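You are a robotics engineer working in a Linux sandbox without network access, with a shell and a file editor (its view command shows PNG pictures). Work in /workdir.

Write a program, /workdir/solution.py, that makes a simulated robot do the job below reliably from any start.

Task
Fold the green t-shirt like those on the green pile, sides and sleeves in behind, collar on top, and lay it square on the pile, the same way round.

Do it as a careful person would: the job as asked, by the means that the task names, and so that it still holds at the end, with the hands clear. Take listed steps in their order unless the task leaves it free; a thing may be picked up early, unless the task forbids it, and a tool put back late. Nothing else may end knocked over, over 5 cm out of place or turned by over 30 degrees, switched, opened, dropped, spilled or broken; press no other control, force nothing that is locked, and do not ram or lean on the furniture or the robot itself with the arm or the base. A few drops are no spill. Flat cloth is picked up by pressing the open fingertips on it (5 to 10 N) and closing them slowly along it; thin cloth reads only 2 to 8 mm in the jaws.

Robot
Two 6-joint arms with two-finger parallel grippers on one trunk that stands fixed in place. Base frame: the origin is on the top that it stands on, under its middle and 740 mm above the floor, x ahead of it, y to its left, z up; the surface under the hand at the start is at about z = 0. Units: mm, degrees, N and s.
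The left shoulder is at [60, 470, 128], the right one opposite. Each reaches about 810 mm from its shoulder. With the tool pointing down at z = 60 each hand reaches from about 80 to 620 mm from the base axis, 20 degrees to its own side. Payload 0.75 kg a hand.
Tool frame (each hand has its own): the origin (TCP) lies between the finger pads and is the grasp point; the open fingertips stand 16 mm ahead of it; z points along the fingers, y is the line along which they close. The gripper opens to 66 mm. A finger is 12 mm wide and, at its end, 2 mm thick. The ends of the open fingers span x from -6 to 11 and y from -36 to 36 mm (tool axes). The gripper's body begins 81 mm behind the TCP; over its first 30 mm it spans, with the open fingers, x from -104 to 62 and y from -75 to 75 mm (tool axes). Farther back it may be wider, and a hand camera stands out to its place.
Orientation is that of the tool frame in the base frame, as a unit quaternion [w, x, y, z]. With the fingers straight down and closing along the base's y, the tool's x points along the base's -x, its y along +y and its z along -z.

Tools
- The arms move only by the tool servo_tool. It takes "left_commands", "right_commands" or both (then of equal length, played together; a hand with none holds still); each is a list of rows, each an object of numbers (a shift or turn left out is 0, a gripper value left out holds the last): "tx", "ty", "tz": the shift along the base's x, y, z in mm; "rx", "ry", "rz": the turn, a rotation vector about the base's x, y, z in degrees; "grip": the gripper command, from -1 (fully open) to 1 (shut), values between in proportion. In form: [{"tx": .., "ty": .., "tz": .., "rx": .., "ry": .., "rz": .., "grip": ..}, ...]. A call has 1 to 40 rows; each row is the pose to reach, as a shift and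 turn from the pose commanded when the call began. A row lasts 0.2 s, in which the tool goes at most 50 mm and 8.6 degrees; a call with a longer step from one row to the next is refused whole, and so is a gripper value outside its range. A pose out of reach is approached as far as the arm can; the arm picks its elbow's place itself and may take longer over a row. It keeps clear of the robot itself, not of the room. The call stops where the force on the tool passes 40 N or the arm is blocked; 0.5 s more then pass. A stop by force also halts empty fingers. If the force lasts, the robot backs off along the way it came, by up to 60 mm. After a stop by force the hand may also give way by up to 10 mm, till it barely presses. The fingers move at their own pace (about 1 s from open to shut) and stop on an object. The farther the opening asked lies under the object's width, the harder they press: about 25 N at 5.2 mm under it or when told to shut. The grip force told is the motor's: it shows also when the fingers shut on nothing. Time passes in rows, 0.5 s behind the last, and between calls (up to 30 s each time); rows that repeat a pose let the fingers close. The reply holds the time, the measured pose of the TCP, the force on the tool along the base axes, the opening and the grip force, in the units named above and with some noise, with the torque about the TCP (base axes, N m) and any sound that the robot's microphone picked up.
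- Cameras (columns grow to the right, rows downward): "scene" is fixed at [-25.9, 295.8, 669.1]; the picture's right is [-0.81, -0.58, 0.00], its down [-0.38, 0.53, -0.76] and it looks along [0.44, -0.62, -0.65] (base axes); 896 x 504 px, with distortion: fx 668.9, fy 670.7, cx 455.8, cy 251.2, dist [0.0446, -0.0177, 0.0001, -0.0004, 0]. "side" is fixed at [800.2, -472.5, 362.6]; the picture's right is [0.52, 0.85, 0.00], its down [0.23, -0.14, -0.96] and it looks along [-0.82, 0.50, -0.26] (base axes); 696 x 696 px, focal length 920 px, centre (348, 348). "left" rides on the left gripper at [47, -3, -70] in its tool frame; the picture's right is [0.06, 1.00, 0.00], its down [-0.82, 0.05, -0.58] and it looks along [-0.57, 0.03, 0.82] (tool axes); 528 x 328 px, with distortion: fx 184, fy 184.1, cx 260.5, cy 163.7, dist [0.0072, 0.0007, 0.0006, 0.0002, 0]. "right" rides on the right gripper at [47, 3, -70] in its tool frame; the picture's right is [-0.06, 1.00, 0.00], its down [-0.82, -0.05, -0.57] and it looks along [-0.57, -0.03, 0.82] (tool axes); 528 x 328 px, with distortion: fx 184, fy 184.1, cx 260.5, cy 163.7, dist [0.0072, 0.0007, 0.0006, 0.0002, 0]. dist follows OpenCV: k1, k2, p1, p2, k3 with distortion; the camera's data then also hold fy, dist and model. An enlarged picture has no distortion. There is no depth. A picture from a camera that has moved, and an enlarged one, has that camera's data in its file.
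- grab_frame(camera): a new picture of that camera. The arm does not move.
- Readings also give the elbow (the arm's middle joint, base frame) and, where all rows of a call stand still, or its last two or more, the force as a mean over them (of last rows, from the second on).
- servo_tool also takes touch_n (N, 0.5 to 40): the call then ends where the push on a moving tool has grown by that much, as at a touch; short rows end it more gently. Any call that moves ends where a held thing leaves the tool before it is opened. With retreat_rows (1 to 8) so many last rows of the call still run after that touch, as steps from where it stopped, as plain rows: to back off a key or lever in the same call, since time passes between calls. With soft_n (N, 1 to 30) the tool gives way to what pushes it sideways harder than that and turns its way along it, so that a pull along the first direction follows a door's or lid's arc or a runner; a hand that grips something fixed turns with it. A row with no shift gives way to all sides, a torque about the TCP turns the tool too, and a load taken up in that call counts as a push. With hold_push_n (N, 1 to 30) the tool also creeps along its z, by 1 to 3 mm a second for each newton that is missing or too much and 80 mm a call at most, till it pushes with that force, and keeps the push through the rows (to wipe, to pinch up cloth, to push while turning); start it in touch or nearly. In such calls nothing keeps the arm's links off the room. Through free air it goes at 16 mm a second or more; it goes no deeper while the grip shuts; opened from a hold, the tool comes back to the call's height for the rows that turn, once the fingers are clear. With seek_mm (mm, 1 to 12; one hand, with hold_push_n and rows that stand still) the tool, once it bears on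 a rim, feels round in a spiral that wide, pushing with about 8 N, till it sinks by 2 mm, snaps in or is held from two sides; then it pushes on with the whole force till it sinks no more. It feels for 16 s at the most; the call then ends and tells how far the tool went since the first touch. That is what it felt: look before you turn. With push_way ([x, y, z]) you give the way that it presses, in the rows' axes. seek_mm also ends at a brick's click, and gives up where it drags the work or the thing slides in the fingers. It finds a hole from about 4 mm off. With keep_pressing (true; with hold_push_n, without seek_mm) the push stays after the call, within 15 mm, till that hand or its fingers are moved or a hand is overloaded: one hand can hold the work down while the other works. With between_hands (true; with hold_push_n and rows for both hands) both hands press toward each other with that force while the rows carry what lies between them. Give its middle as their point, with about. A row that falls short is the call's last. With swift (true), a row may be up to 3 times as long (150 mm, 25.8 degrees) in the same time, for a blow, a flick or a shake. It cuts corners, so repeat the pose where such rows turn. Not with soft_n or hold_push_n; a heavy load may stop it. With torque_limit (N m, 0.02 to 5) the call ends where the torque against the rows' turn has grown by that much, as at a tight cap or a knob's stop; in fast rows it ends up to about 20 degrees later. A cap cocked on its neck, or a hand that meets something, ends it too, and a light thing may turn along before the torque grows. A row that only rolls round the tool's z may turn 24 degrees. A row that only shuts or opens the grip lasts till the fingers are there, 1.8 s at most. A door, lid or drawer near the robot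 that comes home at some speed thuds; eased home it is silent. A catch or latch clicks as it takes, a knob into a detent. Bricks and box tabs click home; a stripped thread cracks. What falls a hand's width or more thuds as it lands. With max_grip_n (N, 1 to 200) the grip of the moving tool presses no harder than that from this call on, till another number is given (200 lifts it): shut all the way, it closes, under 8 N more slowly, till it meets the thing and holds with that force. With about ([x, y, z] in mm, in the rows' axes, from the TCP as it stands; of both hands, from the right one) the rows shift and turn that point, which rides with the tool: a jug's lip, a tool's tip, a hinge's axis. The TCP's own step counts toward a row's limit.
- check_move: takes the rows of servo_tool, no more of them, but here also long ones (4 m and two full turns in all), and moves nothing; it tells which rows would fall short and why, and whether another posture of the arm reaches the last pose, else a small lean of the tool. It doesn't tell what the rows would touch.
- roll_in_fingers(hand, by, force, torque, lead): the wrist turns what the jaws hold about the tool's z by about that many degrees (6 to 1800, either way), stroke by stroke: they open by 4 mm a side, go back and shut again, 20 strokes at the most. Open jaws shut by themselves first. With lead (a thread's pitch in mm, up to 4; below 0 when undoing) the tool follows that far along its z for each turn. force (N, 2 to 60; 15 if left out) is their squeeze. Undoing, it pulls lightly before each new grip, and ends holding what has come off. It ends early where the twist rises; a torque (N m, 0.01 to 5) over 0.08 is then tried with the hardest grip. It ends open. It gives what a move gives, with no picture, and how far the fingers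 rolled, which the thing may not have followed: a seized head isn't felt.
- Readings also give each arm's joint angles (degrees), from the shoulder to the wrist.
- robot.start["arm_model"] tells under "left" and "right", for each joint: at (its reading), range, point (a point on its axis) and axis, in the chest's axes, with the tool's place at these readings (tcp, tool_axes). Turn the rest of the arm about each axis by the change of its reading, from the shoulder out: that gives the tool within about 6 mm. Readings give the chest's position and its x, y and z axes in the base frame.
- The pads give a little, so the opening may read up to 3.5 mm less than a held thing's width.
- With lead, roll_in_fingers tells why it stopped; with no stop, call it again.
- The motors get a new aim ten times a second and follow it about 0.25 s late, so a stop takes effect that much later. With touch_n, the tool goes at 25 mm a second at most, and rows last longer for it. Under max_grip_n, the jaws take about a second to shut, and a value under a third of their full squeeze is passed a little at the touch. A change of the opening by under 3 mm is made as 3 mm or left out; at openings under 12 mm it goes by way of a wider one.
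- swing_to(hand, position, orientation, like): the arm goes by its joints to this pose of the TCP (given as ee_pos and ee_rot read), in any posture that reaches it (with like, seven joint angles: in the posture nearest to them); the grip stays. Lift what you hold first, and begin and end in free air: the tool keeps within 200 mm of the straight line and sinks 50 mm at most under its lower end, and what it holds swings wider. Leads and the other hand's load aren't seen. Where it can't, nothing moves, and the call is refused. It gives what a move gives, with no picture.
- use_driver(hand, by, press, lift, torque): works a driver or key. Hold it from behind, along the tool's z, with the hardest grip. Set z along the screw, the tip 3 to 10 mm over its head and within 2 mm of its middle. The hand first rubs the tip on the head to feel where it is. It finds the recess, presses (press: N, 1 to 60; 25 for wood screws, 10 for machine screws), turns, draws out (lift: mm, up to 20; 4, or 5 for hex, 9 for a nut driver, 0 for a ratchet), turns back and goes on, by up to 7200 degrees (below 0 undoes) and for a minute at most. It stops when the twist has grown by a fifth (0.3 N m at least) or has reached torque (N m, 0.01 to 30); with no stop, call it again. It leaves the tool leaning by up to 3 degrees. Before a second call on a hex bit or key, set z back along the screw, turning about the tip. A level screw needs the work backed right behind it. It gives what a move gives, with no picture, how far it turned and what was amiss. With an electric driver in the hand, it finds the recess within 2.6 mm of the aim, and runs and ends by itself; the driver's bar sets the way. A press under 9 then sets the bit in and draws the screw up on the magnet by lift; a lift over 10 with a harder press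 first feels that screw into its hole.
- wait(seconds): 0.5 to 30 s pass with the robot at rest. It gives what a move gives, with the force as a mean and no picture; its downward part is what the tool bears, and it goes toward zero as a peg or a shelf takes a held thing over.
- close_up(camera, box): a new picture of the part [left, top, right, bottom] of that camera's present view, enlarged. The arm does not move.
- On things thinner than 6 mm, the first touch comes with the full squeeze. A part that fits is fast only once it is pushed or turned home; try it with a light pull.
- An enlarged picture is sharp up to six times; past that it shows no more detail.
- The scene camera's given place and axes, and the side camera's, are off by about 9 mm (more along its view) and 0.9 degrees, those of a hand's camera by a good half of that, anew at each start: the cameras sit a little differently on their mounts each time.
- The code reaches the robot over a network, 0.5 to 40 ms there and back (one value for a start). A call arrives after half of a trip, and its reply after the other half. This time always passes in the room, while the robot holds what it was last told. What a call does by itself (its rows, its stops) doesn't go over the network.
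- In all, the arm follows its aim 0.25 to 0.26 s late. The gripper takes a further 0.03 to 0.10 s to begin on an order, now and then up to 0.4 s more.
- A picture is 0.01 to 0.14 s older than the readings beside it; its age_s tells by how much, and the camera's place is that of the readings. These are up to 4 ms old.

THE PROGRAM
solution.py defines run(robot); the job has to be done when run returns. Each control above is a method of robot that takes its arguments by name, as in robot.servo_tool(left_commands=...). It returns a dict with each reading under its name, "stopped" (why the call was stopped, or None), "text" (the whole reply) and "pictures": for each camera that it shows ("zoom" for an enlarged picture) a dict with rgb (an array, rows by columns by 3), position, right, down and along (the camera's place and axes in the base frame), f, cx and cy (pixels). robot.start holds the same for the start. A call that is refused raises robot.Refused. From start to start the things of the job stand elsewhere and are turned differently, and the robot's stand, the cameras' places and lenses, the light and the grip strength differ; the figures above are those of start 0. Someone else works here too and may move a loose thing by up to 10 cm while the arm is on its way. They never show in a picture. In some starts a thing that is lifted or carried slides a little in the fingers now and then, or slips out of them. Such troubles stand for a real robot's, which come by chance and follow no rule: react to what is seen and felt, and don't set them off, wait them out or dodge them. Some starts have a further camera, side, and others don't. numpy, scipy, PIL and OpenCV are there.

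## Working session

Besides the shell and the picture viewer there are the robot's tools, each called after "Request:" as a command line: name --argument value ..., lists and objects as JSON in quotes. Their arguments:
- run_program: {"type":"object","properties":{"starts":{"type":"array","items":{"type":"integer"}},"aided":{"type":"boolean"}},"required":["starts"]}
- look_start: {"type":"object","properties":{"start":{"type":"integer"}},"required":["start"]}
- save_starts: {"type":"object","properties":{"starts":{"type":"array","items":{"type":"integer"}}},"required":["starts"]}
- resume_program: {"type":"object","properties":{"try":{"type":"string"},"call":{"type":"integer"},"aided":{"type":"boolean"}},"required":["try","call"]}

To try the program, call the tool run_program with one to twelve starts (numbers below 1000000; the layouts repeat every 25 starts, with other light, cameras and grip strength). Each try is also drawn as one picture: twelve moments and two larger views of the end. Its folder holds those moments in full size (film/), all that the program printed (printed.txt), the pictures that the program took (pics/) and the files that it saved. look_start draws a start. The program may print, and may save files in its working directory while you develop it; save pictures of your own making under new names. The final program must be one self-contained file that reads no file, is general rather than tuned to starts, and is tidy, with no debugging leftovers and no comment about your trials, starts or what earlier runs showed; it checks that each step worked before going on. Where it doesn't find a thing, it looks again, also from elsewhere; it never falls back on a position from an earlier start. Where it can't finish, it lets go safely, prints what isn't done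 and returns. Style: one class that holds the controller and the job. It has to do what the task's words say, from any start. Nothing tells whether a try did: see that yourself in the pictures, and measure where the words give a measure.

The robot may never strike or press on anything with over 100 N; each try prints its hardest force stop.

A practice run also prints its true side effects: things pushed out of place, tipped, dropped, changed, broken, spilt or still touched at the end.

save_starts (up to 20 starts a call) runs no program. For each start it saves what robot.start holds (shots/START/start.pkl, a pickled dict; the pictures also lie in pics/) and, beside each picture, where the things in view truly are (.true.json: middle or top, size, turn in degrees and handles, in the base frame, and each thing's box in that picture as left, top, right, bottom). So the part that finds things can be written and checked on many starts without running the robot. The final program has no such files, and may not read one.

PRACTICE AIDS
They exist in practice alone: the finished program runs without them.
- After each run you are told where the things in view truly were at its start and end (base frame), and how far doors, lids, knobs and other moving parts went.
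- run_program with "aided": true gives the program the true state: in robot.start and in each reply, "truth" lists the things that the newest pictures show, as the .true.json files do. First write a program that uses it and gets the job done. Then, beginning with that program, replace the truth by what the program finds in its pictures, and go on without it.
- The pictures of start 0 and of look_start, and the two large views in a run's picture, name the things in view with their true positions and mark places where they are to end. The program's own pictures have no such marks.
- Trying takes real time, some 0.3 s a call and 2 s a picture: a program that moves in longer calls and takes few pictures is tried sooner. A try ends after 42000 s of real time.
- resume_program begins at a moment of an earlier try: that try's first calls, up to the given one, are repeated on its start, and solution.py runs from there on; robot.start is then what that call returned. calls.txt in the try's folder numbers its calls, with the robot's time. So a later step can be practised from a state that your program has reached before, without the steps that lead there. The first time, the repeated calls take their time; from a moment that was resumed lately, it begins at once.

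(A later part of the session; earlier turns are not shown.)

```bash
cd /workdir && sed -n 1,470p solution.py
```

```text
"""Fold the green t-shirt like those on the green pile and lay it on the pile.

The shirt lies face down with its neck toward the robot. Its sides are swung in by the cuffs and its hem is carried up
to the shoulders. It is then turned round, taken in both hands and laid over onto the pile, collar up. All is measured
with the hand cameras. Units are mm and degrees in the base frame; a heading is an angle about z from the x axis.
"""
from types import SimpleNamespace

import cv2
import numpy as np
from scipy.ndimage import map_coordinates
from scipy.spatial.transform import Rotation

HANDS = ("left", "right")
SIDE = {"left": 1, "right": -1}
PARK = {"left": [300, 400, 280, -20, 0, 0], "right": [300, -420, 280, 20, 0, 0]}
UP = np.array([0.0, 0.0, 1.0])
ALONG, ACROSS = 0, 1
TIP = 16.0            # fingertips ahead of the TCP
OPENING = 66.0
STEP = 2.0            # mesh of the grids on which pictures are measured
CLOTH_Z = 2.5         # height at which the border of flat cloth is seen
WRIST_BEND = 116.0    # the wrist bends no farther than this
ELBOW_ROOM = 65.0     # an elbow swings no farther out than this beyond its shoulder, clear of a wall

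EASE = {"left": 0.0, "right": 2.0}          # a side's fold lies this far outside the pile's width, for its bend
SLANT = {"left": 0.077, "right": 0.055}     # a cuff swings this much toward the neck, or the hem would lag and flare
CUFF_DROP = {"left": 28.0, "right": 36.0}   # a cuff is let go this high, clear of the layers under it
HEM_SHORT = 28.0                            # the hem is laid this far short of the neck's tips
HOLD_BACK = 48.0                            # the folded shirt is held this far behind the neck's tips
BITE = 35.0                                 # and this far in from its sides
TAUT = 8.0, 15.0                            # each hand draws it outward this far to carry it and to lay it down
RELEASE = 22.0                              # it is let go this high over the pile
STROKE = 20.0                               # and its top is felt for from this height
SAG = {"left": 0.0, "right": 8.0}           # the right arm is stretched out there and sinks as it moves
WORK_SPOT = np.array([258.0, -135.0])       # both hands can take the folded shirt here
PILE_SPOT = 145.0, 5.0                      # y and heading at which both hands reach over the pile

# Half the outline of a t-shirt, (along from its middle toward the hem, across), as a first guess for the fit:
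# neck line, shoulder, the cuff's two ends, armpit, hem corner.
TEE = np.array([[-209, 0], [-212, 25], [-218, 42], [-226, 52], [-212, 70], [-187, 135], [-157, 195],
                [-115, 263], [-21, 204], [-38, 166], [226, 166]], float)
CUFF_TOP, CUFF_LOW, HEM = 7, 8, 10

# Expected size of an arm's errors: six joint zeros, then the turn and shift of its camera on the mount.
ARM_SPREAD = np.r_[np.radians([1.5, 1.5, 1.5, 2.5, 2.0, 2.5]), np.radians([0.5] * 3), [3.0] * 3]


class ShirtFolder:
    """The controller for both arms and the steps of the job. A step that cannot be done raises RuntimeError."""

    def __init__(self, robot):
        self.robot = robot
        self.state = robot.start
        self.links, self.mount, self.errors = {}, {}, {}    # each arm's model, its camera's mount, their errors
        self.aim, self.yaw = {}, {}                         # the pose and yaw that each hand was last sent to
        self.taken = {}                                     # for each hand that holds cloth, where it took it
        self.shirt = self.packet = self.narrowest = None    # the open shirt, the folded one, its narrower half's width
        self.pile = self.top = None                         # the pile's box and its height
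        for hand in HANDS:
            model = robot.start["arm_model"][hand]
            points = np.array(model["point"] + [model["tcp"]], float) + robot.start["chest position"]
            shoulder, elbow, wrist, tcp = points[[1, 3, 5, 7]]
            self.links[hand] = shoulder, *np.linalg.norm([elbow - shoulder, wrist - elbow, tcp - wrist], axis=1)
            self.aim[hand] = self.reading(hand)
            self.mount[hand] = np.linalg.inv(self.aim[hand]) @ self.given_pose(robot.start["pictures"][hand])
            self.errors[hand] = np.zeros(12)
            self.yaw[hand] = 0.0

    # ------------------------------------------------------------------ geometry

    @staticmethod
    def frame(rotation, position):
        pose = np.eye(4)
        pose[:3, :3], pose[:3, 3] = rotation, position
        return pose

    @staticmethod
    def turn(vector):
        return cv2.Rodrigues(np.asarray(vector, float))[0]

    @staticmethod
    def way(degrees):
        return np.array([np.cos(np.radians(degrees)), np.sin(np.radians(degrees))])

    def axes(self, degrees):
        """The way of a heading and the way to its left, as rows."""
        return np.array([self.way(degrees), self.way(degrees + 90)])

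    @staticmethod
    def heading(vector):
        return np.degrees(np.arctan2(vector[1], vector[0]))

    def pose_of(self, place):
        """The tool's pose at a place: (x, y, z of the fingertips, yaw, lean of the tips toward x, toward y)."""
        rotation = (self.turn(np.radians([place[5], -place[4], 0])) @ self.turn(UP * np.radians(place[3]))
                    @ np.diag([-1.0, 1.0, -1.0]))
        return self.frame(rotation, place[:3] - TIP * rotation[:, 2])

    def place_of(self, pose, near_yaw):
        fingers = pose[:3, 2]
        lean = fingers[:2] / max(np.hypot(*fingers[:2]), 1e-9) * np.degrees(np.arccos(np.clip(-fingers[2], -1, 1)))
        yaw = self.heading(self.turn(np.radians([-lean[1], lean[0], 0])) @ -pose[:3, 0])
        return np.r_[pose[:3, 3] + TIP * fingers, near_yaw + (yaw - near_yaw + 180) % 360 - 180, lean]

    def joints(self, hand, pose):
        """The six joint axes, and a point on each, with the tool at this pose."""
        shoulder, upper, fore, tool = self.links[hand]
        wrist = pose[:3, 3] - tool * pose[:3, 2]
        span = np.linalg.norm(wrist - shoulder)
        out = (wrist - shoulder) / span
        pitch = np.array([-out[1], out[0], 0]) / np.hypot(*out[:2])
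        along = (upper ** 2 - fore ** 2 + span ** 2) / (2 * span)
        elbow = shoulder + out * along + np.cross(out, pitch) * np.sqrt(max(upper ** 2 - along ** 2, 0))
        forearm = (wrist - elbow) / np.linalg.norm(wrist - elbow)
        bend = np.cross(forearm, pose[:3, 2])
        axes = UP, pitch, pitch, forearm, bend / np.linalg.norm(bend), pose[:3, 2]
        return axes, (shoulder, shoulder, elbow, wrist, wrist, wrist)

    def true_pose(self, hand, pose, errors=None, joints=None):
        """Where the tool is when the motors read this pose."""
        errors = self.errors[hand] if errors is None else errors
        change = np.eye(4)
        for axis, point, angle in zip(*(joints or self.joints(hand, pose)), errors):
            rotation = self.turn(axis * angle)
            change = change @ self.frame(rotation, point - rotation @ point)
        return change @ pose

    def motor_pose(self, hand, place):
        """What the motors must read for the fingertips to be at this place."""
        wanted = pose = self.pose_of(place)
        for _ in range(3):
            pose = pose @ np.linalg.inv(self.true_pose(hand, pose)) @ wanted
        return pose

    def reading(self, hand):
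        w, x, y, z = self.state[hand + "_ee_rot"]
        return self.frame(Rotation.from_quat([x, y, z, w]).as_matrix(), self.state[hand + "_ee_pos"])

    def where(self, hand):
        return self.place_of(self.true_pose(hand, self.reading(hand)), self.yaw[hand])

    def aimed(self, hand):
        return self.place_of(self.true_pose(hand, self.aim[hand]), self.yaw[hand])

    def reachable(self, hand, place, margin=7):
        """The place, with the fingers leaning as far as it takes to keep arm, wrist and elbow within their room."""
        place, (shoulder, upper, fore, _) = np.array(place, float), self.links[hand]
        outward = (place[:2] - shoulder[:2]) / np.linalg.norm(place[:2] - shoulder[:2])
        for _ in range(60):
            axes, points = self.joints(hand, self.motor_pose(hand, place))
            stretched = np.linalg.norm(points[3] - shoulder) > upper + fore - margin
            if stretched or axes[3] @ axes[5] < np.cos(np.radians(WRIST_BEND)):
                place[4:] += outward
            elif SIDE[hand] * (points[2] - shoulder)[1] > ELBOW_ROOM:
                place[4:] -= outward
            else:
                break
        return place

    # ------------------------------------------------------------------ motion

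    def rows_through(self, starts, legs, speed):
        """Places row by row for hands that go through their waypoints in step."""
        rows = {hand: [] for hand in legs}
        last = dict(starts)
        for index in range(max(map(len, legs.values()))):
            goals = {hand: np.asarray(way[min(index, len(way) - 1)], float) for hand, way in legs.items()}
            steps = [goals[hand] - last[hand] for hand in legs]
            count = max(1, *(int(np.ceil(max(np.linalg.norm(s[:3]) / speed, np.linalg.norm(s[3:]) / 7.8)))
                             for s in steps))
            for hand, step in zip(legs, steps):
                rows[hand] += [last[hand] + step * (k + 1) / count for k in range(count)]
            last = goals
        return rows

    def play(self, rows, grips=None, **options):
        """Send rows of places and tell whether all were reached. Grips are openings; the last one holds."""
        for first in range(0, len(next(iter(rows.values()))), 40):
            commands = {}
            for hand, places in rows.items():
                base, commands[hand + "_commands"] = self.aim[hand], []
                for index, place in enumerate(places[first:first + 40], first):
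                    pose = self.motor_pose(hand, place)
                    twist = Rotation.from_matrix(pose[:3, :3] @ base[:3, :3].T).as_rotvec(degrees=True)
                    row = dict(zip(("tx", "ty", "tz", "rx", "ry", "rz"),
                                   map(float, (*(pose[:3, 3] - base[:3, 3]), *twist))))
                    if grips and hand in grips:
                        opening = np.take(grips[hand], index, mode="clip")
                        row["grip"] = float(np.clip(1 - 2 * opening / OPENING, -1, 1))
                    commands[hand + "_commands"].append(row)
                self.aim[hand], self.yaw[hand] = pose, place[3]
            self.state = self.robot.servo_tool(**commands, **options)
            if self.state["stopped"] or "out of reach" in self.state["text"]:
                for hand in rows:
                    self.aim[hand] = self.reading(hand)
                return False
        return True

    def move(self, legs, speed=44.0, grips=None, free=True, **options):
        """Go through waypoints. A free hand starts from where it is, which takes out what it lagged behind."""
        if free:
            self.aim.update({hand: self.reading(hand) for hand in legs})
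        return self.play(self.rows_through({hand: self.aimed(hand) for hand in legs}, legs, speed), grips, **options)

    def go(self, legs, **options):
        """Move through waypoints that are first brought within each arm's reach."""
        legs = {hand: [self.reachable(hand, place) for place in way] for hand, way in legs.items()}
        return self.move(legs, **options)

    def drag(self, hand, stretches, force, speed):
        """Press the fingertips down and slide them through stretches of places, at whatever height they bear."""
        press = dict(hold_push_n=force, push_way=[0, 0, -1])
        self.play({hand: [self.aimed(hand)] * 5}, **press)
        for places in stretches:
            level = self.where(hand)[2]
            if not self.go({hand: [np.r_[place[:2], level, place[3:]] for place in places]}, speed=speed, **press):
                break

    def rise(self, hands, height):
        self.go({hand: [self.where(hand) + np.r_[height * UP, 0, 0, 0]] for hand in hands})

    def park(self, *hands):
        self.go({hand: [PARK[hand]] for hand in hands}, grips=dict.fromkeys(hands, OPENING))

    # ------------------------------------------------------------------ pictures

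    def given_pose(self, picture):
        left, _, right = np.linalg.svd(np.array([picture["right"], picture["down"], picture["along"]], float).T)
        return self.frame(left @ right, picture["position"])

    def look(self, hand):
        picture = self.robot.grab_frame(camera=hand)["pictures"][hand]
        return self.view_of(hand, picture)

    def look_from(self, hand, place):
        self.go({hand: [place]}, grips={hand: OPENING})
        self.state = self.robot.wait(seconds=0.5)
        return self.look(hand)

    def view_of(self, hand, picture):
        """A hand's picture with its lens and with the arm's posture in which it was taken."""
        tool = self.given_pose(picture) @ np.linalg.inv(self.mount[hand])
        matrix = [[picture["f"], 0, picture["cx"]], [0, picture.get("fy", picture["f"]), picture["cy"]], [0, 0, 1]]
        lens = np.array(matrix, float), np.array(picture.get("dist", np.zeros(5)), float)
        return dict(picture, hand=hand, tool=tool, joints=self.joints(hand, tool), lens=lens)

    def camera_pose(self, view, errors=None):
        hand = view["hand"]
        errors = self.errors[hand] if errors is None else errors
        return (self.true_pose(hand, view["tool"], errors, view["joints"]) @ self.mount[hand]
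                @ self.frame(self.turn(errors[6:9]), errors[9:]))

    @staticmethod
    def rays(view, pixels):
        flat = cv2.undistortPoints(np.asarray(pixels, float).reshape(-1, 1, 2), *view["lens"]).reshape(-1, 2)
        return np.c_[flat, np.ones(len(flat))]

    @staticmethod
    def on_level(camera, rays, height):
        ways = rays @ camera[:3, :3].T
        return camera[:2, 3] + ways[:, :2] * ((height - camera[2, 3]) / np.minimum(ways[:, 2], -0.02))[:, None]

    def pixels_of(self, view, points):
        camera = self.camera_pose(view)
        local = (points - camera[:3, 3]) @ camera[:3, :3]
        x, y = (local[..., k] / np.maximum(local[..., 2], 1.0) for k in (0, 1))
        matrix, (k1, k2, p1, p2, _) = view["lens"]
        square = np.minimum(x * x + y * y, 5.0)
        scale = 1 + k1 * square + k2 * square ** 2
        x, y = (x * scale + 2 * p1 * x * y + p2 * (square + 2 * x * x),
                y * scale + 2 * p2 * x * y + p1 * (square + 2 * y * y))
        return np.float32(matrix[0, 0] * x + matrix[0, 2]), np.float32(matrix[1, 1] * y + matrix[1, 2])

    @staticmethod
    def is_green(rgb):
        smooth = cv2.GaussianBlur(rgb.astype(np.float32), (0, 0), 0.7)
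        return (smooth[..., 1] - smooth[..., ::2].max(axis=2)) / (smooth[..., 1] + 12) > 0.16

    def border(self, view):
        """Rays to the border between green cloth and the light top, and to points a pixel farther along it."""
        green = self.is_green(view["rgb"]).astype(np.uint8)
        contours = [c[:, 0] for c in cv2.findContours(green, cv2.RETR_EXTERNAL, cv2.CHAIN_APPROX_NONE)[0]
                    if cv2.contourArea(c) > 200]
        if not contours:
            return np.zeros((0, 3)), np.zeros((0, 3))
        points = np.vstack(contours)[::3]
        points = points[(points > 4).all(axis=1) & (points < np.array(green.shape[::-1]) - 5).all(axis=1)]
        slope = np.dstack(np.gradient(cv2.GaussianBlur(green.astype(np.float32), (0, 0), 1.5))[::-1])
        outward = -slope[points[:, 1], points[:, 0]]
        outward /= np.linalg.norm(outward, axis=1, keepdims=True) + 1e-9
        offsets = np.arange(-3, 4.01, 0.5)
        samples = points[:, None] + outward[:, None] * offsets[:, None]
        profile = map_coordinates(view["rgb"][..., ::2].sum(axis=2, dtype=float), samples.T[::-1], order=1).T
        dark, light = profile[:, :2].mean(axis=1), profile[:, -2:].mean(axis=1)
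        share = np.clip((light[:, None] - profile) / (light - dark + 1e-6)[:, None], 0, 1)
        points = points + outward * (offsets[0] - 0.25 + 0.5 * share.sum(axis=1))[:, None]
        clear = (light > dark + 60) & (light > 140)
        if not clear.any():
            return np.zeros((0, 3)), np.zeros((0, 3))
        return self.rays(view, points[clear]), self.rays(view, (points + outward[:, ::-1] * [-1, 1])[clear])

    def plan_view(self, view, grid, height):
        """The picture redrawn on a grid of table points, and for each: 1 cloth, -1 bare, 0 hidden."""
        columns, rows = self.pixels_of(view, np.dstack([grid, np.full(grid.shape[:2], height)]))
        light = cv2.erode(cv2.blur(view["rgb"], (3, 3)).min(axis=2), np.ones((2, 2))) > 62
        kind = np.where(self.is_green(view["rgb"]), 1.0, -1.0 * light).astype(np.float32)
        return [cv2.remap(layer, columns, rows, cv2.INTER_LINEAR) for layer in (view["rgb"], kind)]

    def grid(self, middle, heading, half_length, half_width, step):
        """Table points in rows along the heading and columns to its left."""
        along, across = np.meshgrid(np.arange(-half_length, half_length + 0.1, step),
                                    np.arange(-half_width, half_width + 0.1, step), indexing="ij")
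        return middle + along[..., None] * self.way(heading) + across[..., None] * self.way(heading + 90)

    # ------------------------------------------------------------------ the open shirt and the arms' errors

    def outline(self, shirt):
        """A shirt is (x, y, heading from neck to hem, its half outline); this gives its corners, anticlockwise."""
        half = shirt[3:].reshape(-1, 2)
        whole = np.vstack([half[:0:-1], half * [1, -1]])
        return shirt[:2] + whole @ self.axes(shirt[2])

    def match_shirt(self, view):
        """The rough place of the open shirt in one picture, or None."""
        step, reach = 6.0, 372.0
        grid = self.grid(np.array([300.0, 0.0]), 0, 600, 840, step)
        kind = self.plan_view(view, grid, CLOTH_Z)[1]
        best = 0.35, None
        for heading in range(-180, 180, 5):
            corners = np.int32((self.outline(np.r_[0, 0, heading, TEE.ravel()])[:, ::-1] + reach) / step + 0.5)
            inside = cv2.fillPoly(np.zeros((int(2 * reach / step) + 1,) * 2, np.float32), [corners], 1.0)
            score = cv2.matchTemplate(kind, 2 * inside - cv2.dilate(inside, np.ones((9, 9))), cv2.TM_CCORR)
            row, column = np.unravel_index(score.argmax(), score.shape)
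            if score.max() / inside.sum() > best[0]:
                best = score.max() / inside.sum(), np.r_[grid[row, column] + reach, heading, TEE.ravel()]
        return best[1]

    def nearest_sides(self, view, errors, corners):
        """For each border point: the nearest side of the outline that runs alike, its distance, a pixel's size."""
        camera = self.camera_pose(view, errors)
        points, ahead = (self.on_level(camera, rays, CLOTH_Z) for rays in view["border"])
        tangents = (points - ahead) / np.linalg.norm(ahead - points, axis=1, keepdims=True)
        sides = np.roll(corners, -1, axis=0) - corners
        lengths = np.linalg.norm(sides, axis=1)
        offsets = points[:, None] - corners
        share = np.clip((offsets * sides).sum(axis=2) / lengths ** 2, 0, 1)
        gaps = np.linalg.norm(offsets - share[..., None] * sides, axis=2)
        gaps[tangents @ (sides / lengths[:, None]).T < 0.75] = 1e3
        pixel = np.linalg.norm(np.c_[points - camera[:2, 3], np.full(len(points), camera[2, 3])], axis=1) / view["f"]
        return gaps.argmin(axis=1), gaps.min(axis=1), pixel

    @staticmethod
    def misfit(corners, side, points):
        """How far each point lies inside its side of an outline."""
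        run, off = (np.roll(corners, -1, axis=0) - corners)[side], points - corners[side]
        return (run[:, 0] * off[:, 1] - run[:, 1] * off[:, 0]) / np.linalg.norm(run, axis=1)

    def adjust(self, views, shirt, gates, fit_arms=True):
        """Fit the shirt's outline and both arms' errors to the borders in all views, within ever narrower gates."""
        guess = np.r_[shirt[:3], TEE.ravel(), np.zeros(24)]
        shape_spread = np.full(TEE.shape, 8.0)
        shape_spread[0, 1] = 0.01
        spread = np.r_[200, 200, 30, shape_spread.ravel(), ARM_SPREAD, ARM_SPREAD]
        values = np.r_[shirt, self.errors["left"], self.errors["right"]]
        own = {"left": slice(len(shirt), len(shirt) + 12), "right": slice(len(shirt) + 12, None)}
        free = np.arange(len(values) if fit_arms else 3)
        for gate in gates:
            normal, pull = np.diag(spread ** -2.0), (guess - values) / spread ** 2
            nudges = np.diag(spread * 1e-4)
            outlines = [self.outline((values + nudge)[:len(shirt)]) for nudge in nudges[:len(shirt)]]
            corners = self.outline(values[:len(shirt)])
            for view in views:
                part = own[view["hand"]]
                side, gap, pixel = self.nearest_sides(view, values[part], corners)
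                near = gap < gate
                view["matched"] = np.sum(gap < 3)
                side, pixel, rays = side[near], pixel[near], view["border"][0][near]
                points = self.on_level(self.camera_pose(view, values[part]), rays, CLOTH_Z)
                now = self.misfit(corners, side, points)
                slopes = np.zeros((len(now), len(values)))
                for k, other in enumerate(outlines):
                    slopes[:, k] = (self.misfit(other, side, points) - now) / nudges[k, k]
                for k in range(len(values))[part]:
                    moved = self.on_level(self.camera_pose(view, (values + nudges[k])[part]), rays, CLOTH_Z)
                    slopes[:, k] = (self.misfit(corners, side, moved) - now) / nudges[k, k]
                weight = 1 / (9 * (1 + (0.5 * pixel) ** 2 + (gate / 6) ** 2) * (1 + (3 * now / gate) ** 2))
                normal += slopes.T * weight @ slopes
                pull -= slopes.T @ (weight * now)
            values[free] += np.linalg.solve(normal[np.ix_(free, free)], pull[free])
        for hand in HANDS:
            self.errors[hand] = values[own[hand]]
        return values[:len(shirt)]

    def survey_shirt(self):
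        """Find the open shirt. Its outline, seen from eight poses, also shows the errors of both arms."""
        tour = {"right": [[-155, 0, 284, 0, 0, 0], [15, -150, 145, 90, 0, 0],
                          [195, 0, 185, 175, 5, 9], [15, -30, 185, -70, 0, 10]],
                "left": [[-155, 100, 284, 0, 0, 0], [15, 150, 145, -90, 0, 0],
                         [135, 100, 135, -170, 10, -17], [15, 70, 185, 80, 0, -20]]}
        self.park(*HANDS)
        for _ in range(3):
            shirt, views = self.spot_shirt(), []
            middle = np.r_[shirt[:2], 0, 0, 0, 0]
            for hand, places in tour.items():
                for place in places:
                    views.append(self.look_from(hand, middle + place))
                    views[-1]["border"] = self.border(views[-1])
                    shirt = self.adjust(views, shirt, (60, 40, 25, 12))
                self.park(hand)
            self.shirt = self.adjust(views, shirt, (8, 5, 5))
            if min(view["matched"] for view in views) >= 60:
                return
            self.errors = {hand: np.zeros(12) for hand in HANDS}
        raise RuntimeError("the views of the open shirt do not agree")

    def spot_shirt(self):
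        """Search the table for the open shirt; gives its rough place."""
        for hand, y in (("right", -100), ("right", -250), ("left", 100)):
            shirt = self.match_shirt(self.look_from(hand, [130, y, 284, 0, 0, 0]))
            if shirt is None:
                self.park(hand)
            elif abs(shirt[2]) > 35:
                raise RuntimeError("the shirt's neck does not point toward the robot")
            else:
                return shirt
        raise RuntimeError("no open green t-shirt was seen")

    def overlook(self, hand):
        """Look over the whole shirt and, while enough of its outline shows, take up any shift of it."""
        view = self.look_from(hand, np.r_[self.on_shirt(-155, 50 + 50 * SIDE[hand]), 284, self.shirt[2], 0, 0])
        view["border"] = self.border(view)
        shirt = self.adjust([view], self.shirt, (20, 10, 6), fit_arms=False)
        if view["matched"] < 70:
            rough = self.match_shirt(view)
            if rough is not None:
                shirt = self.adjust([view], np.r_[rough[:3], self.shirt[3:]], (40, 20, 10, 6), fit_arms=False)
        if view["matched"] >= 70:
            self.shirt = shirt
        return view

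    def on_shirt(self, along, across):
        return self.shirt[:2] + np.array([along, across]) @ self.axes(self.shirt[2])

    def open_area(self, view, grid, heading, height):
        """The grid points that the open shirt covers in a view, with a rim round them."""
        eye = self.camera_pose(view)[:3, 3]
        seen = eye[:2] + (self.outline(self.shirt) - eye[:2]) * (eye[2] - height) / (eye[2] - CLOTH_Z)
        corners = np.int32((seen - grid[0, 0]) @ self.axes(heading).T / STEP)[:, ::-1].copy()
        area = cv2.fillPoly(np.zeros(grid.shape[:2], np.uint8), [corners], 1)
        return cv2.polylines(area, [corners], True, 1, thickness=11) > 0

    def cloth_beyond(self, view, side, line):
        """The shirt's points (along, outward) that lie clearly outside a side's fold line."""
        grid = self.grid(self.shirt[:2], self.shirt[2], 260, 300, STEP)
        cloth = (self.plan_view(view, grid, 6)[1] > 0) & self.open_area(view, grid, self.shirt[2], 6)
        cloth = cv2.morphologyEx(np.uint8(cloth), cv2.MORPH_OPEN, np.ones((7, 7))) > 0
        points = (grid[cloth] - self.shirt[:2]) @ self.axes(self.shirt[2]).T * [1, side]
        return points[points[:, 1] > line + 25]

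    # ------------------------------------------------------------------ folded things

    def patches(self, view, middle, heading, height):
        """The table points of each green patch round a place, but for the shirt while the pile is sought."""
        grid = self.grid(np.asarray(middle, float), heading, 330, 330, STEP)
        green = cv2.morphologyEx(np.uint8(self.plan_view(view, grid, height)[1] > 0), cv2.MORPH_OPEN, np.ones((2, 2)))
        if self.pile is None:
            green[self.open_area(view, grid, heading, height)] = 0
        count, labels = cv2.connectedComponents(cv2.morphologyEx(green, cv2.MORPH_CLOSE, np.ones((25, 3))))
        patches = [grid[(labels == label) & (green > 0)] for label in range(1, count)]
```

```bash
cd /workdir && sed -n 470,940p solution.py
```

```text
        patches = [grid[(labels == label) & (green > 0)] for label in range(1, count)]
        return [points for points in patches if len(points) * STEP ** 2 > 12000]

    def measure(self, view, middle, heading, height):
        """The box round the folded thing nearest to a place, with the thing's points in the box's axes, or None."""
        patches = self.patches(view, middle, heading, height)
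        points = min(patches, key=lambda patch: np.linalg.norm(patch.mean(axis=0) - middle), default=None)
        if points is None or np.linalg.norm(points.mean(axis=0) - middle) > 160:
            return None

        def area(angle):
            return np.prod(np.ptp(np.percentile(points[::3] @ self.axes(angle).T, [1.5, 98.5], axis=0), axis=0))

        heading = min(heading + np.arange(-44, 45, 4.0), key=area)
        heading = min(heading + np.arange(-3, 3.1, 0.5), key=area)
        box = SimpleNamespace(heading=heading, height=height, view=view, points=points @ self.axes(heading).T)
        near, far = np.sort(box.points[:, 0])[[2, -3]] + [-2, 2]
        right, left = self.extent(box, ACROSS, near + 20, far - 20)
        centre = np.array([near + far, right + left]) / 2
        box.middle, box.length, box.width = centre @ self.axes(heading), far - near, left - right
        box.points -= centre
        return box

    @staticmethod
    def extent(box, axis, start, end):
        """Where the thing in a box begins and ends along one axis, over a stretch of the other."""
        stations = np.arange(start, end + 1, 4)
        cuts = [box.points[abs(box.points[:, 1 - axis] - station) < 2, axis] for station in stations]
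        ends = [(cut.min() - 0.5, cut.max() + 0.5) for cut in cuts if len(cut)]
        return np.median(ends, axis=0) if ends else np.zeros(2)

    def sides_of(self, box, start, end):
        """A thing's right and left side over a stretch, each as the hand on that side sees it from close above."""
        sides = dict(zip(("right", "left"), self.extent(box, ACROSS, start, end)))
        spots = {hand: self.on_box(box, (start + end) / 2, across) for hand, across in sides.items()}
        self.go({hand: [np.r_[spot, z, box.heading, 0, 0] for z in (110, 58)] for hand, spot in spots.items()},
                grips=dict.fromkeys(HANDS, OPENING))
        self.state = self.robot.wait(seconds=0.5)
        for hand, spot in spots.items():
            grid = self.grid(spot, box.heading, (end - start) / 2, 30, 1.0)
            cloth = self.plan_view(self.look(hand), grid, box.height)[1] > 0
            beyond = 30.5 - np.median(cloth[:, ::-SIDE[hand]].argmax(axis=1))
            if abs(beyond) < 25:
                sides[hand] += SIDE[hand] * beyond
        return np.array(list(sides.values()))

    def collar_lead(self, box):
        """Above 0 where the collar is at a box's far end: the neck line is hollow between its tips, a fold is not."""
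        stations = np.arange(-64, 65, 4)
        ends = np.array([self.extent(box, ALONG, station, station) for station in stations]) * [-1, 1]
        tips = (ends[stations > 30].max(axis=0) + ends[stations < -30].max(axis=0)) / 2
        hollows = np.clip(tips - ends[abs(stations) <= 40], 0, None)
        near, far = np.ma.masked_greater(hollows, 25).mean(axis=0).filled(0)
        return far - near

    def collar_on(self, pile, view):
        """Find the collar in a view of the stack, by the seams and print round it as the bare pile showed them.

        Gives how far it lies left of the pile's middle, and the area of deep shadow that it casts where it stands up.
        """
        def shade(view, middle, heading, half_length, half_width, height):
            grid = self.grid(middle, heading, half_length, half_width, STEP)
            return grid, self.plan_view(view, grid, height)[0][..., 1].astype(np.float32)

        def lines(picture):
            sharp, soft = (cv2.GaussianBlur(np.log(picture + 5), (0, 0), blur) for blur in (1, 4))
            return np.clip(sharp - soft, -0.04, 0.04)

        centre, height, matches = self.on_box(pile, 72 - pile.length / 2, 0), self.top + 18, []
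        pattern = lines(shade(pile.view, centre, pile.heading, 50, 82, self.top - 2)[1])
        for heading in pile.heading + np.arange(-20, 21, 2):
            grid, picture = shade(view, centre, heading, 90, 138, height)
            scores = cv2.matchTemplate(lines(picture), pattern + pattern[:, ::-1], cv2.TM_CCOEFF_NORMED)
            best = np.unravel_index(scores.argmax(), scores.shape) + np.array(pattern.shape) // 2
            matches.append((scores.max(), heading, grid[tuple(best)]))
        _, heading, centre = max(matches, key=lambda match: match[0])
        neck = centre - 40 * self.way(heading)
        inside, chest = (shade(view, middle, heading, 18, 44, height)[1] for middle in (neck, centre))
        return (neck - pile.middle) @ self.way(pile.heading + 90), np.sum(inside < 0.4 * np.median(chest)) * STEP ** 2

    def on_box(self, box, along, across):
        return box.middle + np.array([along, across]) @ self.axes(box.heading)

    def inspect(self, hand, middle, heading, height, what):
        """Measure a folded thing from above, following it if it is not where it was thought."""
        for shift in (0, 0, 0, SIDE[hand] * 100, 0, -SIDE[hand] * 100, 0):
            spot = middle + shift * self.way(heading + 90)
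            place = np.r_[spot - 48 * self.way(heading), 235 + height, heading, -10 * self.way(heading)]
            box = self.measure(self.look_from(hand, place), spot, heading, height)
            if box is not None:
                if not shift and np.linalg.norm(box.middle - middle) < 25 and abs(box.heading - heading) < 12:
                    return box
                middle, heading = box.middle, box.heading
        raise RuntimeError(f"the {what} was not found")

    def top_of(self, box):
        """A thing's height, from the level at which a second view of its print agrees best with the first."""
        place = np.r_[self.on_box(box, 45, -80), 235 + box.height, box.heading, -10 * self.way(box.heading)]
        views = box.view, self.look_from("left", place)
        grid = self.grid(box.middle, box.heading, 0.42 * box.length, 0.42 * box.width, STEP)

        def likeness(height):
            (first, seen), (second, also_seen) = (self.plan_view(view, grid, height) for view in views)
            both = cv2.erode(np.uint8((seen != 0) & (also_seen != 0)), np.ones((5, 5))) > 0
            return np.corrcoef(first[both].sum(axis=1), second[both].sum(axis=1))[0, 1] if both.sum() > 500 else -1

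        return max(np.arange(10.0, 130.0, 2.0), key=likeness) + 5

    def find_pile(self):
        """Find the green patch that is not the open shirt, and measure it and its height."""
        for place in ([200, 300, 260, 0, 0, 0], [230, 150, 260, 0, 0, 0], [300, 400, 260, 0, 0, 0]):
            patches = self.patches(self.look_from("left", place), [330, 250], 0, 30)
            if patches:
                pile = self.inspect("left", max(patches, key=len).mean(axis=0), 0.0, 30, "pile")
                self.top = self.top_of(pile)
                self.pile = self.measure(pile.view, pile.middle, pile.heading, self.top - 10) or pile
                if self.collar_lead(self.pile) > 4:
                    raise RuntimeError("the pile's collars point away from the robot")
                return
        raise RuntimeError("no green pile was seen")

    # ------------------------------------------------------------------ grips

    def pinch(self, spots, opening):
        """Pinch an edge. A spot is (the inner finger's point, the heading over the edge, yaw, lean)."""
        def place(hand, width, above=0):
            point, outward, yaw, lean = spots[hand]
            return np.r_[point + self.way(outward) * max(width, 6) / 2, 6 + above, yaw, lean]

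        return self.shut(place, spots, opening, 5)

    def clamp(self, spots):
        """Take all layers of an edge: the inner finger pins them while the outer one sweeps along the table."""
        def place(hand, width, above=0):
            point, outward, yaw = spots[hand]
            half = max(width, 6) / 2
            tilt = np.arcsin(min(3 / half, 0.42))
            return np.r_[point + self.way(outward) * half * np.cos(tilt), above + 10 - half * np.sin(tilt),
                         yaw, -self.way(outward) * np.degrees(tilt)]

        return self.shut(place, spots, 62, 10)

    def shut(self, place, hands, opening, count):
        """Come down on the cloth and close along it."""
        widths = [opening] * 3 + list(np.linspace(opening, 0, count + 1)[1:]) + [0, 0]
        self.go({hand: [place(hand, opening, 80), place(hand, opening, 26)] for hand in hands},
                grips=dict.fromkeys(hands, opening))
        done = (self.move({hand: [place(hand, opening)] for hand in hands}, speed=15)
                and self.play({hand: [place(hand, width) for width in widths] for hand in hands},
                              dict.fromkeys(hands, widths), hold_push_n=7, push_way=[0, 0, -1]))
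        for hand in hands:
            self.aim[hand][2, 3] = self.reading(hand)[2, 3] - 8 * done
            self.taken[hand] = self.aimed(hand) * [1, 1, 0, 1, 1, 1] + [0, 0, 6, 0, 0, 0]
        return done

    def holds(self, least):
        """Whether each hand that has shut has at least this much cloth in its jaws."""
        return all(least <= self.state[hand + "_width"] < 14 for hand in self.taken)

    def carry(self, steps, speed):
        """Take the held cloth through steps of one place a hand."""
        return self.go({hand: [step[hand] for step in steps] for hand in self.taken}, speed=speed, free=False)

    def let_go(self, shift):
        """Open on the spot and draw the fingers off along the way that the held edge has to fall."""
        ends, self.taken = {hand: self.aimed(hand) for hand in self.taken}, {}
        self.play({hand: [end] * 3 + [self.reachable(hand, end + np.r_[shift * share, 0, 0, 0], 2)
                                      for share in (0.3, 0.6, 1)] for hand, end in ends.items()},
                  dict.fromkeys(ends, 36))
        self.go({hand: [end + np.r_[shift + 50 * UP, 0, 0, 0]] for hand, end in ends.items()})

    def put_back(self):
        """Bring what the hands still hold back to where they took it, and let go."""
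        self.go({hand: self.arc(self.aimed(hand), place + np.r_[8 * UP, 0, 0, 0], 0.4, 4)
                 for hand, place in self.taken.items()}, speed=30, free=False)
        self.let_go(25 * UP)

    @staticmethod
    def arc(start, end, rise, count):
        """Places along an arc whose height is this share of half its span."""
        shares = np.arange(1, count + 1) / count
        places = start + (end - start) * (0.3 * (1 - np.cos(np.pi * shares)) + 0.4 * shares)[:, None]
        places[:, 2] += rise * np.linalg.norm((end - start)[:2]) / 2 * np.sin(np.pi * shares)
        return places

    # ------------------------------------------------------------------ the folds

    def fold_side(self, hand):
        """Swing the cuff across the back, which takes the whole side over; then fold in what still lies outside."""
        side, line = SIDE[hand], self.pile.width / 2 + EASE[hand]
        half = self.shirt[3:].reshape(-1, 2)
        cuff = half[CUFF_TOP] + 0.43 * (half[CUFF_LOW] - half[CUFF_TOP]) - [0, 20]
        for tries_left in range(4, -1, -1):
            outside = self.cloth_beyond(self.overlook(hand), side, line)
            if len(outside) * STEP ** 2 < 300:
                return
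            if not tries_left:
                raise RuntimeError(f"the {hand} side does not stay folded")
            if np.linalg.norm(outside - cuff, axis=1).min() < 5:
                self.swing_over(hand, *cuff, line)
            else:
                along, across = outside[outside[:, 1] > outside[:, 1].max() - 10].mean(axis=0)
                self.swing_over(hand, min(along, half[HEM, 0] - 18), across - 14, line)

    def swing_over(self, hand, along, across, line):
        """Pinch the shirt's edge at this point and swing it briskly over a fold line."""
        side, heading = SIDE[hand], self.shirt[2]
        spot = self.on_shirt(along, side * across), heading + 90 * side, heading, [0, 0]
        if not (self.pinch({hand: spot}, 36) and self.holds(0.8)):
            self.let_go(25 * UP)
            return
        span, lean = 2 * (across - line), {"left": -40, "right": -20}[hand]
        start = self.taken[hand]
        end = self.reachable(hand, np.r_[self.on_shirt(along - SLANT[hand] * span, side * (across - span)),
                                         CUFF_DROP[hand], heading, lean * self.way(heading + 90)], 0)
        last, rows = self.aim[hand][:3, 3], []
        for place, share in zip([*self.arc(start, end, 0.5, 2), end], (0.5, 1, 1)):
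            place = np.r_[place[:3], start[3:] + (end[3:] - start[3:]) * share]
            step = self.motor_pose(hand, place)[:3, 3] - last
            place[:3] -= step * max(0, 1 - 147 / max(np.linalg.norm(step), 1))
            last = self.motor_pose(hand, place)[:3, 3]
            rows.append(place)
        self.play({hand: rows}, swift=True)
        self.let_go(np.r_[-12 * side * self.way(heading + 90), 30])

    def fold_sides(self):
        for hand in HANDS:
            self.fold_side(hand)
            if hand == "left":
                self.park(hand)

    def fold_half(self):
        """Carry the hem in both hands up to the shoulders."""
        for least in (1.5, 1.2, 0.7):
            strip = self.measure(self.overlook("right"), self.shirt[:2], self.shirt[2], 7)
            if strip is None or strip.length < 1.7 * self.pile.length or strip.width > self.pile.width + 60:
                raise RuntimeError("the shirt does not lie in a straight strip")
            if self.carry_hem(strip, least):
                self.let_go(np.r_[-22 * self.way(strip.heading), 16])
                self.go({"left": [[220, 120, 150, -60, 0, 0], PARK["left"]], "right": [[200, -200, 150, 60, 0, 0]]})
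                return self.check_packet(self.on_box(strip, -strip.length / 4, 0), strip.heading)
            self.put_back()
            self.park("left")
        raise RuntimeError("the hem could not be held")

    def carry_hem(self, strip, least):
        """Pinch both corners of the hem and bring them over the shoulders; tells whether they stayed in the jaws."""
        heading, neck = strip.heading, -strip.length / 2
        hem = self.extent(strip, ALONG, -16, 16)[1]
        stretches = (neck + 40, neck + 115), (hem - 70, hem - 15)
        self.narrowest = min(np.ptp(self.extent(strip, ACROSS, *stretch)) for stretch in stretches)
        shoulders, corners = (self.sides_of(strip, *stretch) for stretch in stretches)
        spread, lean = np.ptp(corners) / 2 - 24, {"left": -33, "right": 26}
        self.go({hand: [np.r_[self.on_box(strip, hem - 50, side * 170), 110, heading - 90 * side, 0, -25 * side]]
                 for hand, side in SIDE.items()})
        if not self.pinch({hand: (self.on_box(strip, hem - 14, corners.mean() + side * spread), heading,
                                  heading - 90 * side, lean[hand] * self.way(heading + 90))
                           for hand, side in SIDE.items()}, 38):
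            return False
        ends = {hand: np.r_[self.on_box(strip, neck + HEM_SHORT + 20, shoulders.mean() + side * spread), 18,
                            heading - 90 * side, np.array([-12, -25 * side]) @ self.axes(heading)]
                for hand, side in SIDE.items()}
        steps = [dict(zip(HANDS, places))
                 for places in zip(*(self.arc(self.taken[hand], ends[hand], 0.55, 8) for hand in HANDS))]
        return self.carry(steps[:1], 44) and self.holds(least) and self.carry(steps[1:], 44) and self.holds(0.5)

    def check_packet(self, middle, heading):
        """Measure the folded shirt, which has to be about as large as those on the pile."""
        self.packet = self.inspect("right", middle, heading, 12, "folded shirt")
        if self.packet.width > self.packet.length + 10:
            heading = self.packet.heading - np.copysign(90, self.packet.heading)
            self.packet = self.inspect("right", self.packet.middle, heading, 12, "folded shirt")
        if abs(self.packet.length - self.pile.length) > 55 or abs(self.packet.width - self.pile.width) > 55:
            raise RuntimeError("the folded shirt is not of the pile's size")

    def turn_round(self):
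        """Lead the folded shirt by its open end, under the fingertips, till its fold faces the robot."""
        facing, radius = self.packet.heading, 165
        for _ in range(4):
            lead = radius + 50 - self.packet.length / 2
            first, last = self.packet.middle + lead * self.way(facing), WORK_SPOT - lead * self.way(0)
            places = [np.r_[first + (last - first) * share - radius * self.way(heading), 12, heading, 0, 0]
                      for share, heading in zip(np.linspace(0, 1, 13), np.linspace(facing, 182, 13))]
            self.go({"right": [places[0] + np.r_[above * UP, 0, 0, 0] for above in (68, 23)]}, grips={"right": OPENING})
            self.go({"right": places[:1]}, speed=15)
            self.drag("right", [places[1:]], 3, 44)
            self.rise(["right"], 100)
            self.check_packet(WORK_SPOT, 0.0)
            facing = self.packet.heading + 180 * (self.collar_lead(self.packet) > -2)
            if abs(facing - 180) < 12 and np.linalg.norm(self.packet.middle - WORK_SPOT) < 45:
                return
        raise RuntimeError("the folded shirt did not turn round")

    # ------------------------------------------------------------------ the pile

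    def shift_pile(self, pile, y, heading):
        """Slide the pile to this y and heading; gives its new box."""
        for _ in range(3):
            most = 0.25 * abs(y - pile.middle[1])
            turned = pile.heading + np.clip(heading - pile.heading, -most, most)
            pile = self.inspect("left", self.push_pile(pile, y, turned), turned, pile.height, "pile")
            if abs(pile.middle[1] - y) < 15:
                return pile
        raise RuntimeError("the pile does not slide as pushed")

    def push_pile(self, pile, y, heading):
        """Push the pile by a long side with the open left fingers, along an arc; gives the arc's end."""
        headings = np.linspace(pile.heading, heading, 21)
        steps = [self.way(angle + 90) for angle in (headings[1:] + headings[:-1]) / 2]
        track = np.cumsum([np.zeros(2), *steps], axis=0)
        track = pile.middle + track * (y - pile.middle[1]) / track[-1, 1]
        side = np.sign(pile.middle[1] - y)

        def place(index, gap, height=9):
            outward = side * self.way(headings[index] + 90)
            point = track[index] + outward * (self.pile.width / 2 + gap)
            return np.r_[point, height, headings[index] - 90, -15 * outward]

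        stretches = [[place(index, 11 - 2 * side) for index in stretch]
                     for stretch in ([0], range(2, 7, 2), range(8, 15, 2), range(16, 21, 2))]
        self.go({"left": [place(0, 45, 150), place(0, 45, 70)]}, grips={"left": OPENING})
        self.go({"left": [place(0, 45)]}, speed=25)
        # Drawn toward the shoulder, the fingertips tend to climb the pile; pushed away, they would jam on the table.
        if side < 0:
            self.drag("left", stretches, 2, 22)
        else:
            for places in stretches:
                if not self.go({"left": places}, speed=22):
                    break
        here = self.where("left")
        back = -side * self.way(here[3])
        self.go({"left": [here + np.r_[out * back, up, 0, 0, 0] for out, up in ((30, 20), (42, 145))]})
        return track[-1]

    def lay_on(self, pile):
        """Take the folded shirt by both sides of its open end, let it hang, and lay it collar up on the pile."""
        for more, least in ((0, 5.4), (4, 5.0), (8, 3.0)):
            self.check_packet(self.packet.middle, self.packet.heading)
            if self.carry_packet(self.packet, pile, HOLD_BACK + more, BITE + more, least):
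                break
            self.put_back()
            self.park("left")
        else:
            raise RuntimeError("the folded shirt could not be held")
        path = (0, 0), (3, 4), (8, 8), (20, 12), (40, 16), (55, 34), (60, 70)
        self.taken, left = {}, self.way(pile.heading + 90)
        self.go({hand: [self.aimed(hand) + np.r_[side * out * left, up, 0, 0, 0] for out, up in path]
                 for hand, side in SIDE.items()}, grips=dict.fromkeys(HANDS, [12, 24, 36]), free=False)

    def carry_packet(self, packet, pile, back, depth, least):
        """Clamp the folded shirt, hang it over the pile's far end and lay it back; tells whether it stayed held."""
        station = packet.length / 2 - back
        overhang = np.ptp(self.extent(packet, ACROSS, station - 16, station + 4)) - self.narrowest
        sides = self.sides_of(packet, station - 16, station + 4)
        centre, spread = sides.mean(), np.ptp(sides) / 2 - np.clip(overhang, 0, 10) - depth
        if not (self.clamp({hand: (self.on_box(packet, station, centre + side * spread), packet.heading + 90 * side,
                                   packet.heading) for hand, side in SIDE.items()}) and self.holds(least)):
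            return False

        def both(box, along, across, height, roll, lean, low=False):
            return {hand: np.r_[self.on_box(box, along, across + side * (spread + TAUT[low])), height + low * SAG[hand],
                                box.heading - side * roll, -side * lean * self.way(box.heading + 90)]
                    for hand, side in SIDE.items()}

        hang, far, end = self.top + packet.length - back, packet.length / 2, 8 - station
        lift = [both(packet, station - 5, centre, 45, 20, 30)]
        cross = [both(packet, station - 25, centre, 110, 55, 56), both(packet, station - 60, centre, 190, 80, 70),
                 both(packet, station - 60, 60, hang + 32, 90, 72), both(pile, far + 10, 0, hang + 32, 90, 72)]
        lay = [both(pile, far + 5, -2, hang - 15, 90, 72), both(pile, far - 40, 0, hang - 30, 100, 66),
               both(pile, far - 100, 3, hang - 85, 115, 55),
               both(pile, end + 35, 4, self.top + RELEASE + 38, 138, 38, low=True),
               both(pile, end, 4, self.top + RELEASE, 162, 33, low=True)]
        if not (self.carry(lift, 35) and self.holds(least - 0.4)):
            return False
        if not self.carry(cross, 35) and self.holds(1.0):
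            self.carry(cross[-1:], 35)
        if not self.holds(1.0):
            return False
        if not self.carry(lay, 30):
            self.carry(lay[-1:], 30)
        return True

    def smooth(self, pile, along, starts, ends):
        """Press on the top with both hands and stroke across it. Starts and ends are outward from its middle."""
        def both(outward, above):
            return {hand: [np.r_[self.on_box(pile, along, side * out), self.top + up,
                                 pile.heading - 90 * side, -side * 35 * self.way(pile.heading + 90)]]
                    for (hand, side), (out, up) in zip(SIDE.items(), np.broadcast(np.full(2, outward), above))}

        press = dict(hold_push_n=2, push_way=[0, 0, -1])
        self.go(both(100, 110), grips=dict.fromkeys(HANDS, 24))
        self.go(both(starts, STROKE + 36))
        for _ in range(2):      # the second move takes out the lag of the first
            self.go(both(starts, STROKE), speed=12)
        self.play({hand: [self.aimed(hand)] * 5 for hand in HANDS}, **press)
        if np.any(ends != starts):
            self.go(both(ends, [self.where(hand)[2] - self.top + SAG[hand] / 2 for hand in HANDS]), speed=8, **press)
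        self.go(both(ends + 6, 105))

    def tidy_collar(self, pile):
        """Stroke the collar till it lies flat in the middle; gives the stack's box and whether it does."""
        sides = np.array(list(SIDE.values()))
        for tries_left in range(3, -1, -1):
            self.go({"right": [[300, -150, 200, 90, 0, 10]]})
            whole = self.inspect("left", pile.middle, pile.heading, self.top + 14, "pile")
            offset, shadow = self.collar_on(pile, whole.view)
            flat = shadow < 260
            if (flat and abs(offset) < 12) or not tries_left:
                return whole, flat and abs(offset) < 22
            starts = np.clip(52 + sides * offset, 30, 74)
            shift = np.clip(1.3 * offset, -24, 24)              # the cloth follows the fingers only in part
            self.smooth(pile, -66, starts, starts - sides * shift + (6 if flat else 18))

    def check_stack(self, whole, pile):
        """The stack has to look as the pile did: as much print on top, the collar at the same end, no larger."""
        green = [len(box.points) * STEP ** 2 / (box.length * box.width) for box in (whole, pile)]
        if abs(green[0] - green[1]) > 0.09 or self.collar_lead(whole) > 4:
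            raise RuntimeError("the shirt does not lie collar up on the pile")
        if whole.length > pile.length + 25 or whole.width > pile.width + 35:
            raise RuntimeError("the shirt stands out over the pile's edges")

    def stack(self):
        """Slide the pile to where both hands reach over it, lay the shirt on it, and slide it back to its place."""
        self.park("right")
        home = self.inspect("left", self.pile.middle, self.pile.heading, self.top - 10, "pile")
        whole = pile = self.shift_pile(home, *PILE_SPOT)
        try:
            self.lay_on(pile)
            self.smooth(pile, -64, 39, 72)
            self.smooth(pile, 82, 55, 55)
            whole, neat = self.tidy_collar(pile)
            if abs(whole.heading - pile.heading) < 10:      # the top shirt's slant is not that of the pile under it
                whole.heading = pile.heading
        finally:
            if self.taken:
                self.put_back()
            self.park("right")
            whole = self.shift_pile(whole, home.middle[1], home.heading)
        self.check_stack(whole, pile)
        if not neat:
            raise RuntimeError("the collar does not lie flat in the middle")

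    # ------------------------------------------------------------------ the job

    def work(self):
        """Do the steps in their order. Whatever stops one, the hands let go and the rest is told."""
        steps = [("finding the shirt", self.survey_shirt), ("finding the pile", self.find_pile),
                 ("folding in the sides", self.fold_sides), ("folding the shirt in half", self.fold_half),
                 ("turning it round", self.turn_round), ("laying it on the pile", self.stack)]
        for index, (_, step) in enumerate(steps):
            try:
                step()
            except Exception as error:
                print(f"Stopped: {error}. Not done: {', '.join(name for name, _ in steps[index:])}.")
                if self.taken:
                    self.put_back()
                self.rise(HANDS, 60)
                break
        else:
            print("The shirt lies folded on the pile.")
        self.park(*HANDS)


def run(robot):
    ShirtFolder(robot).work()
```

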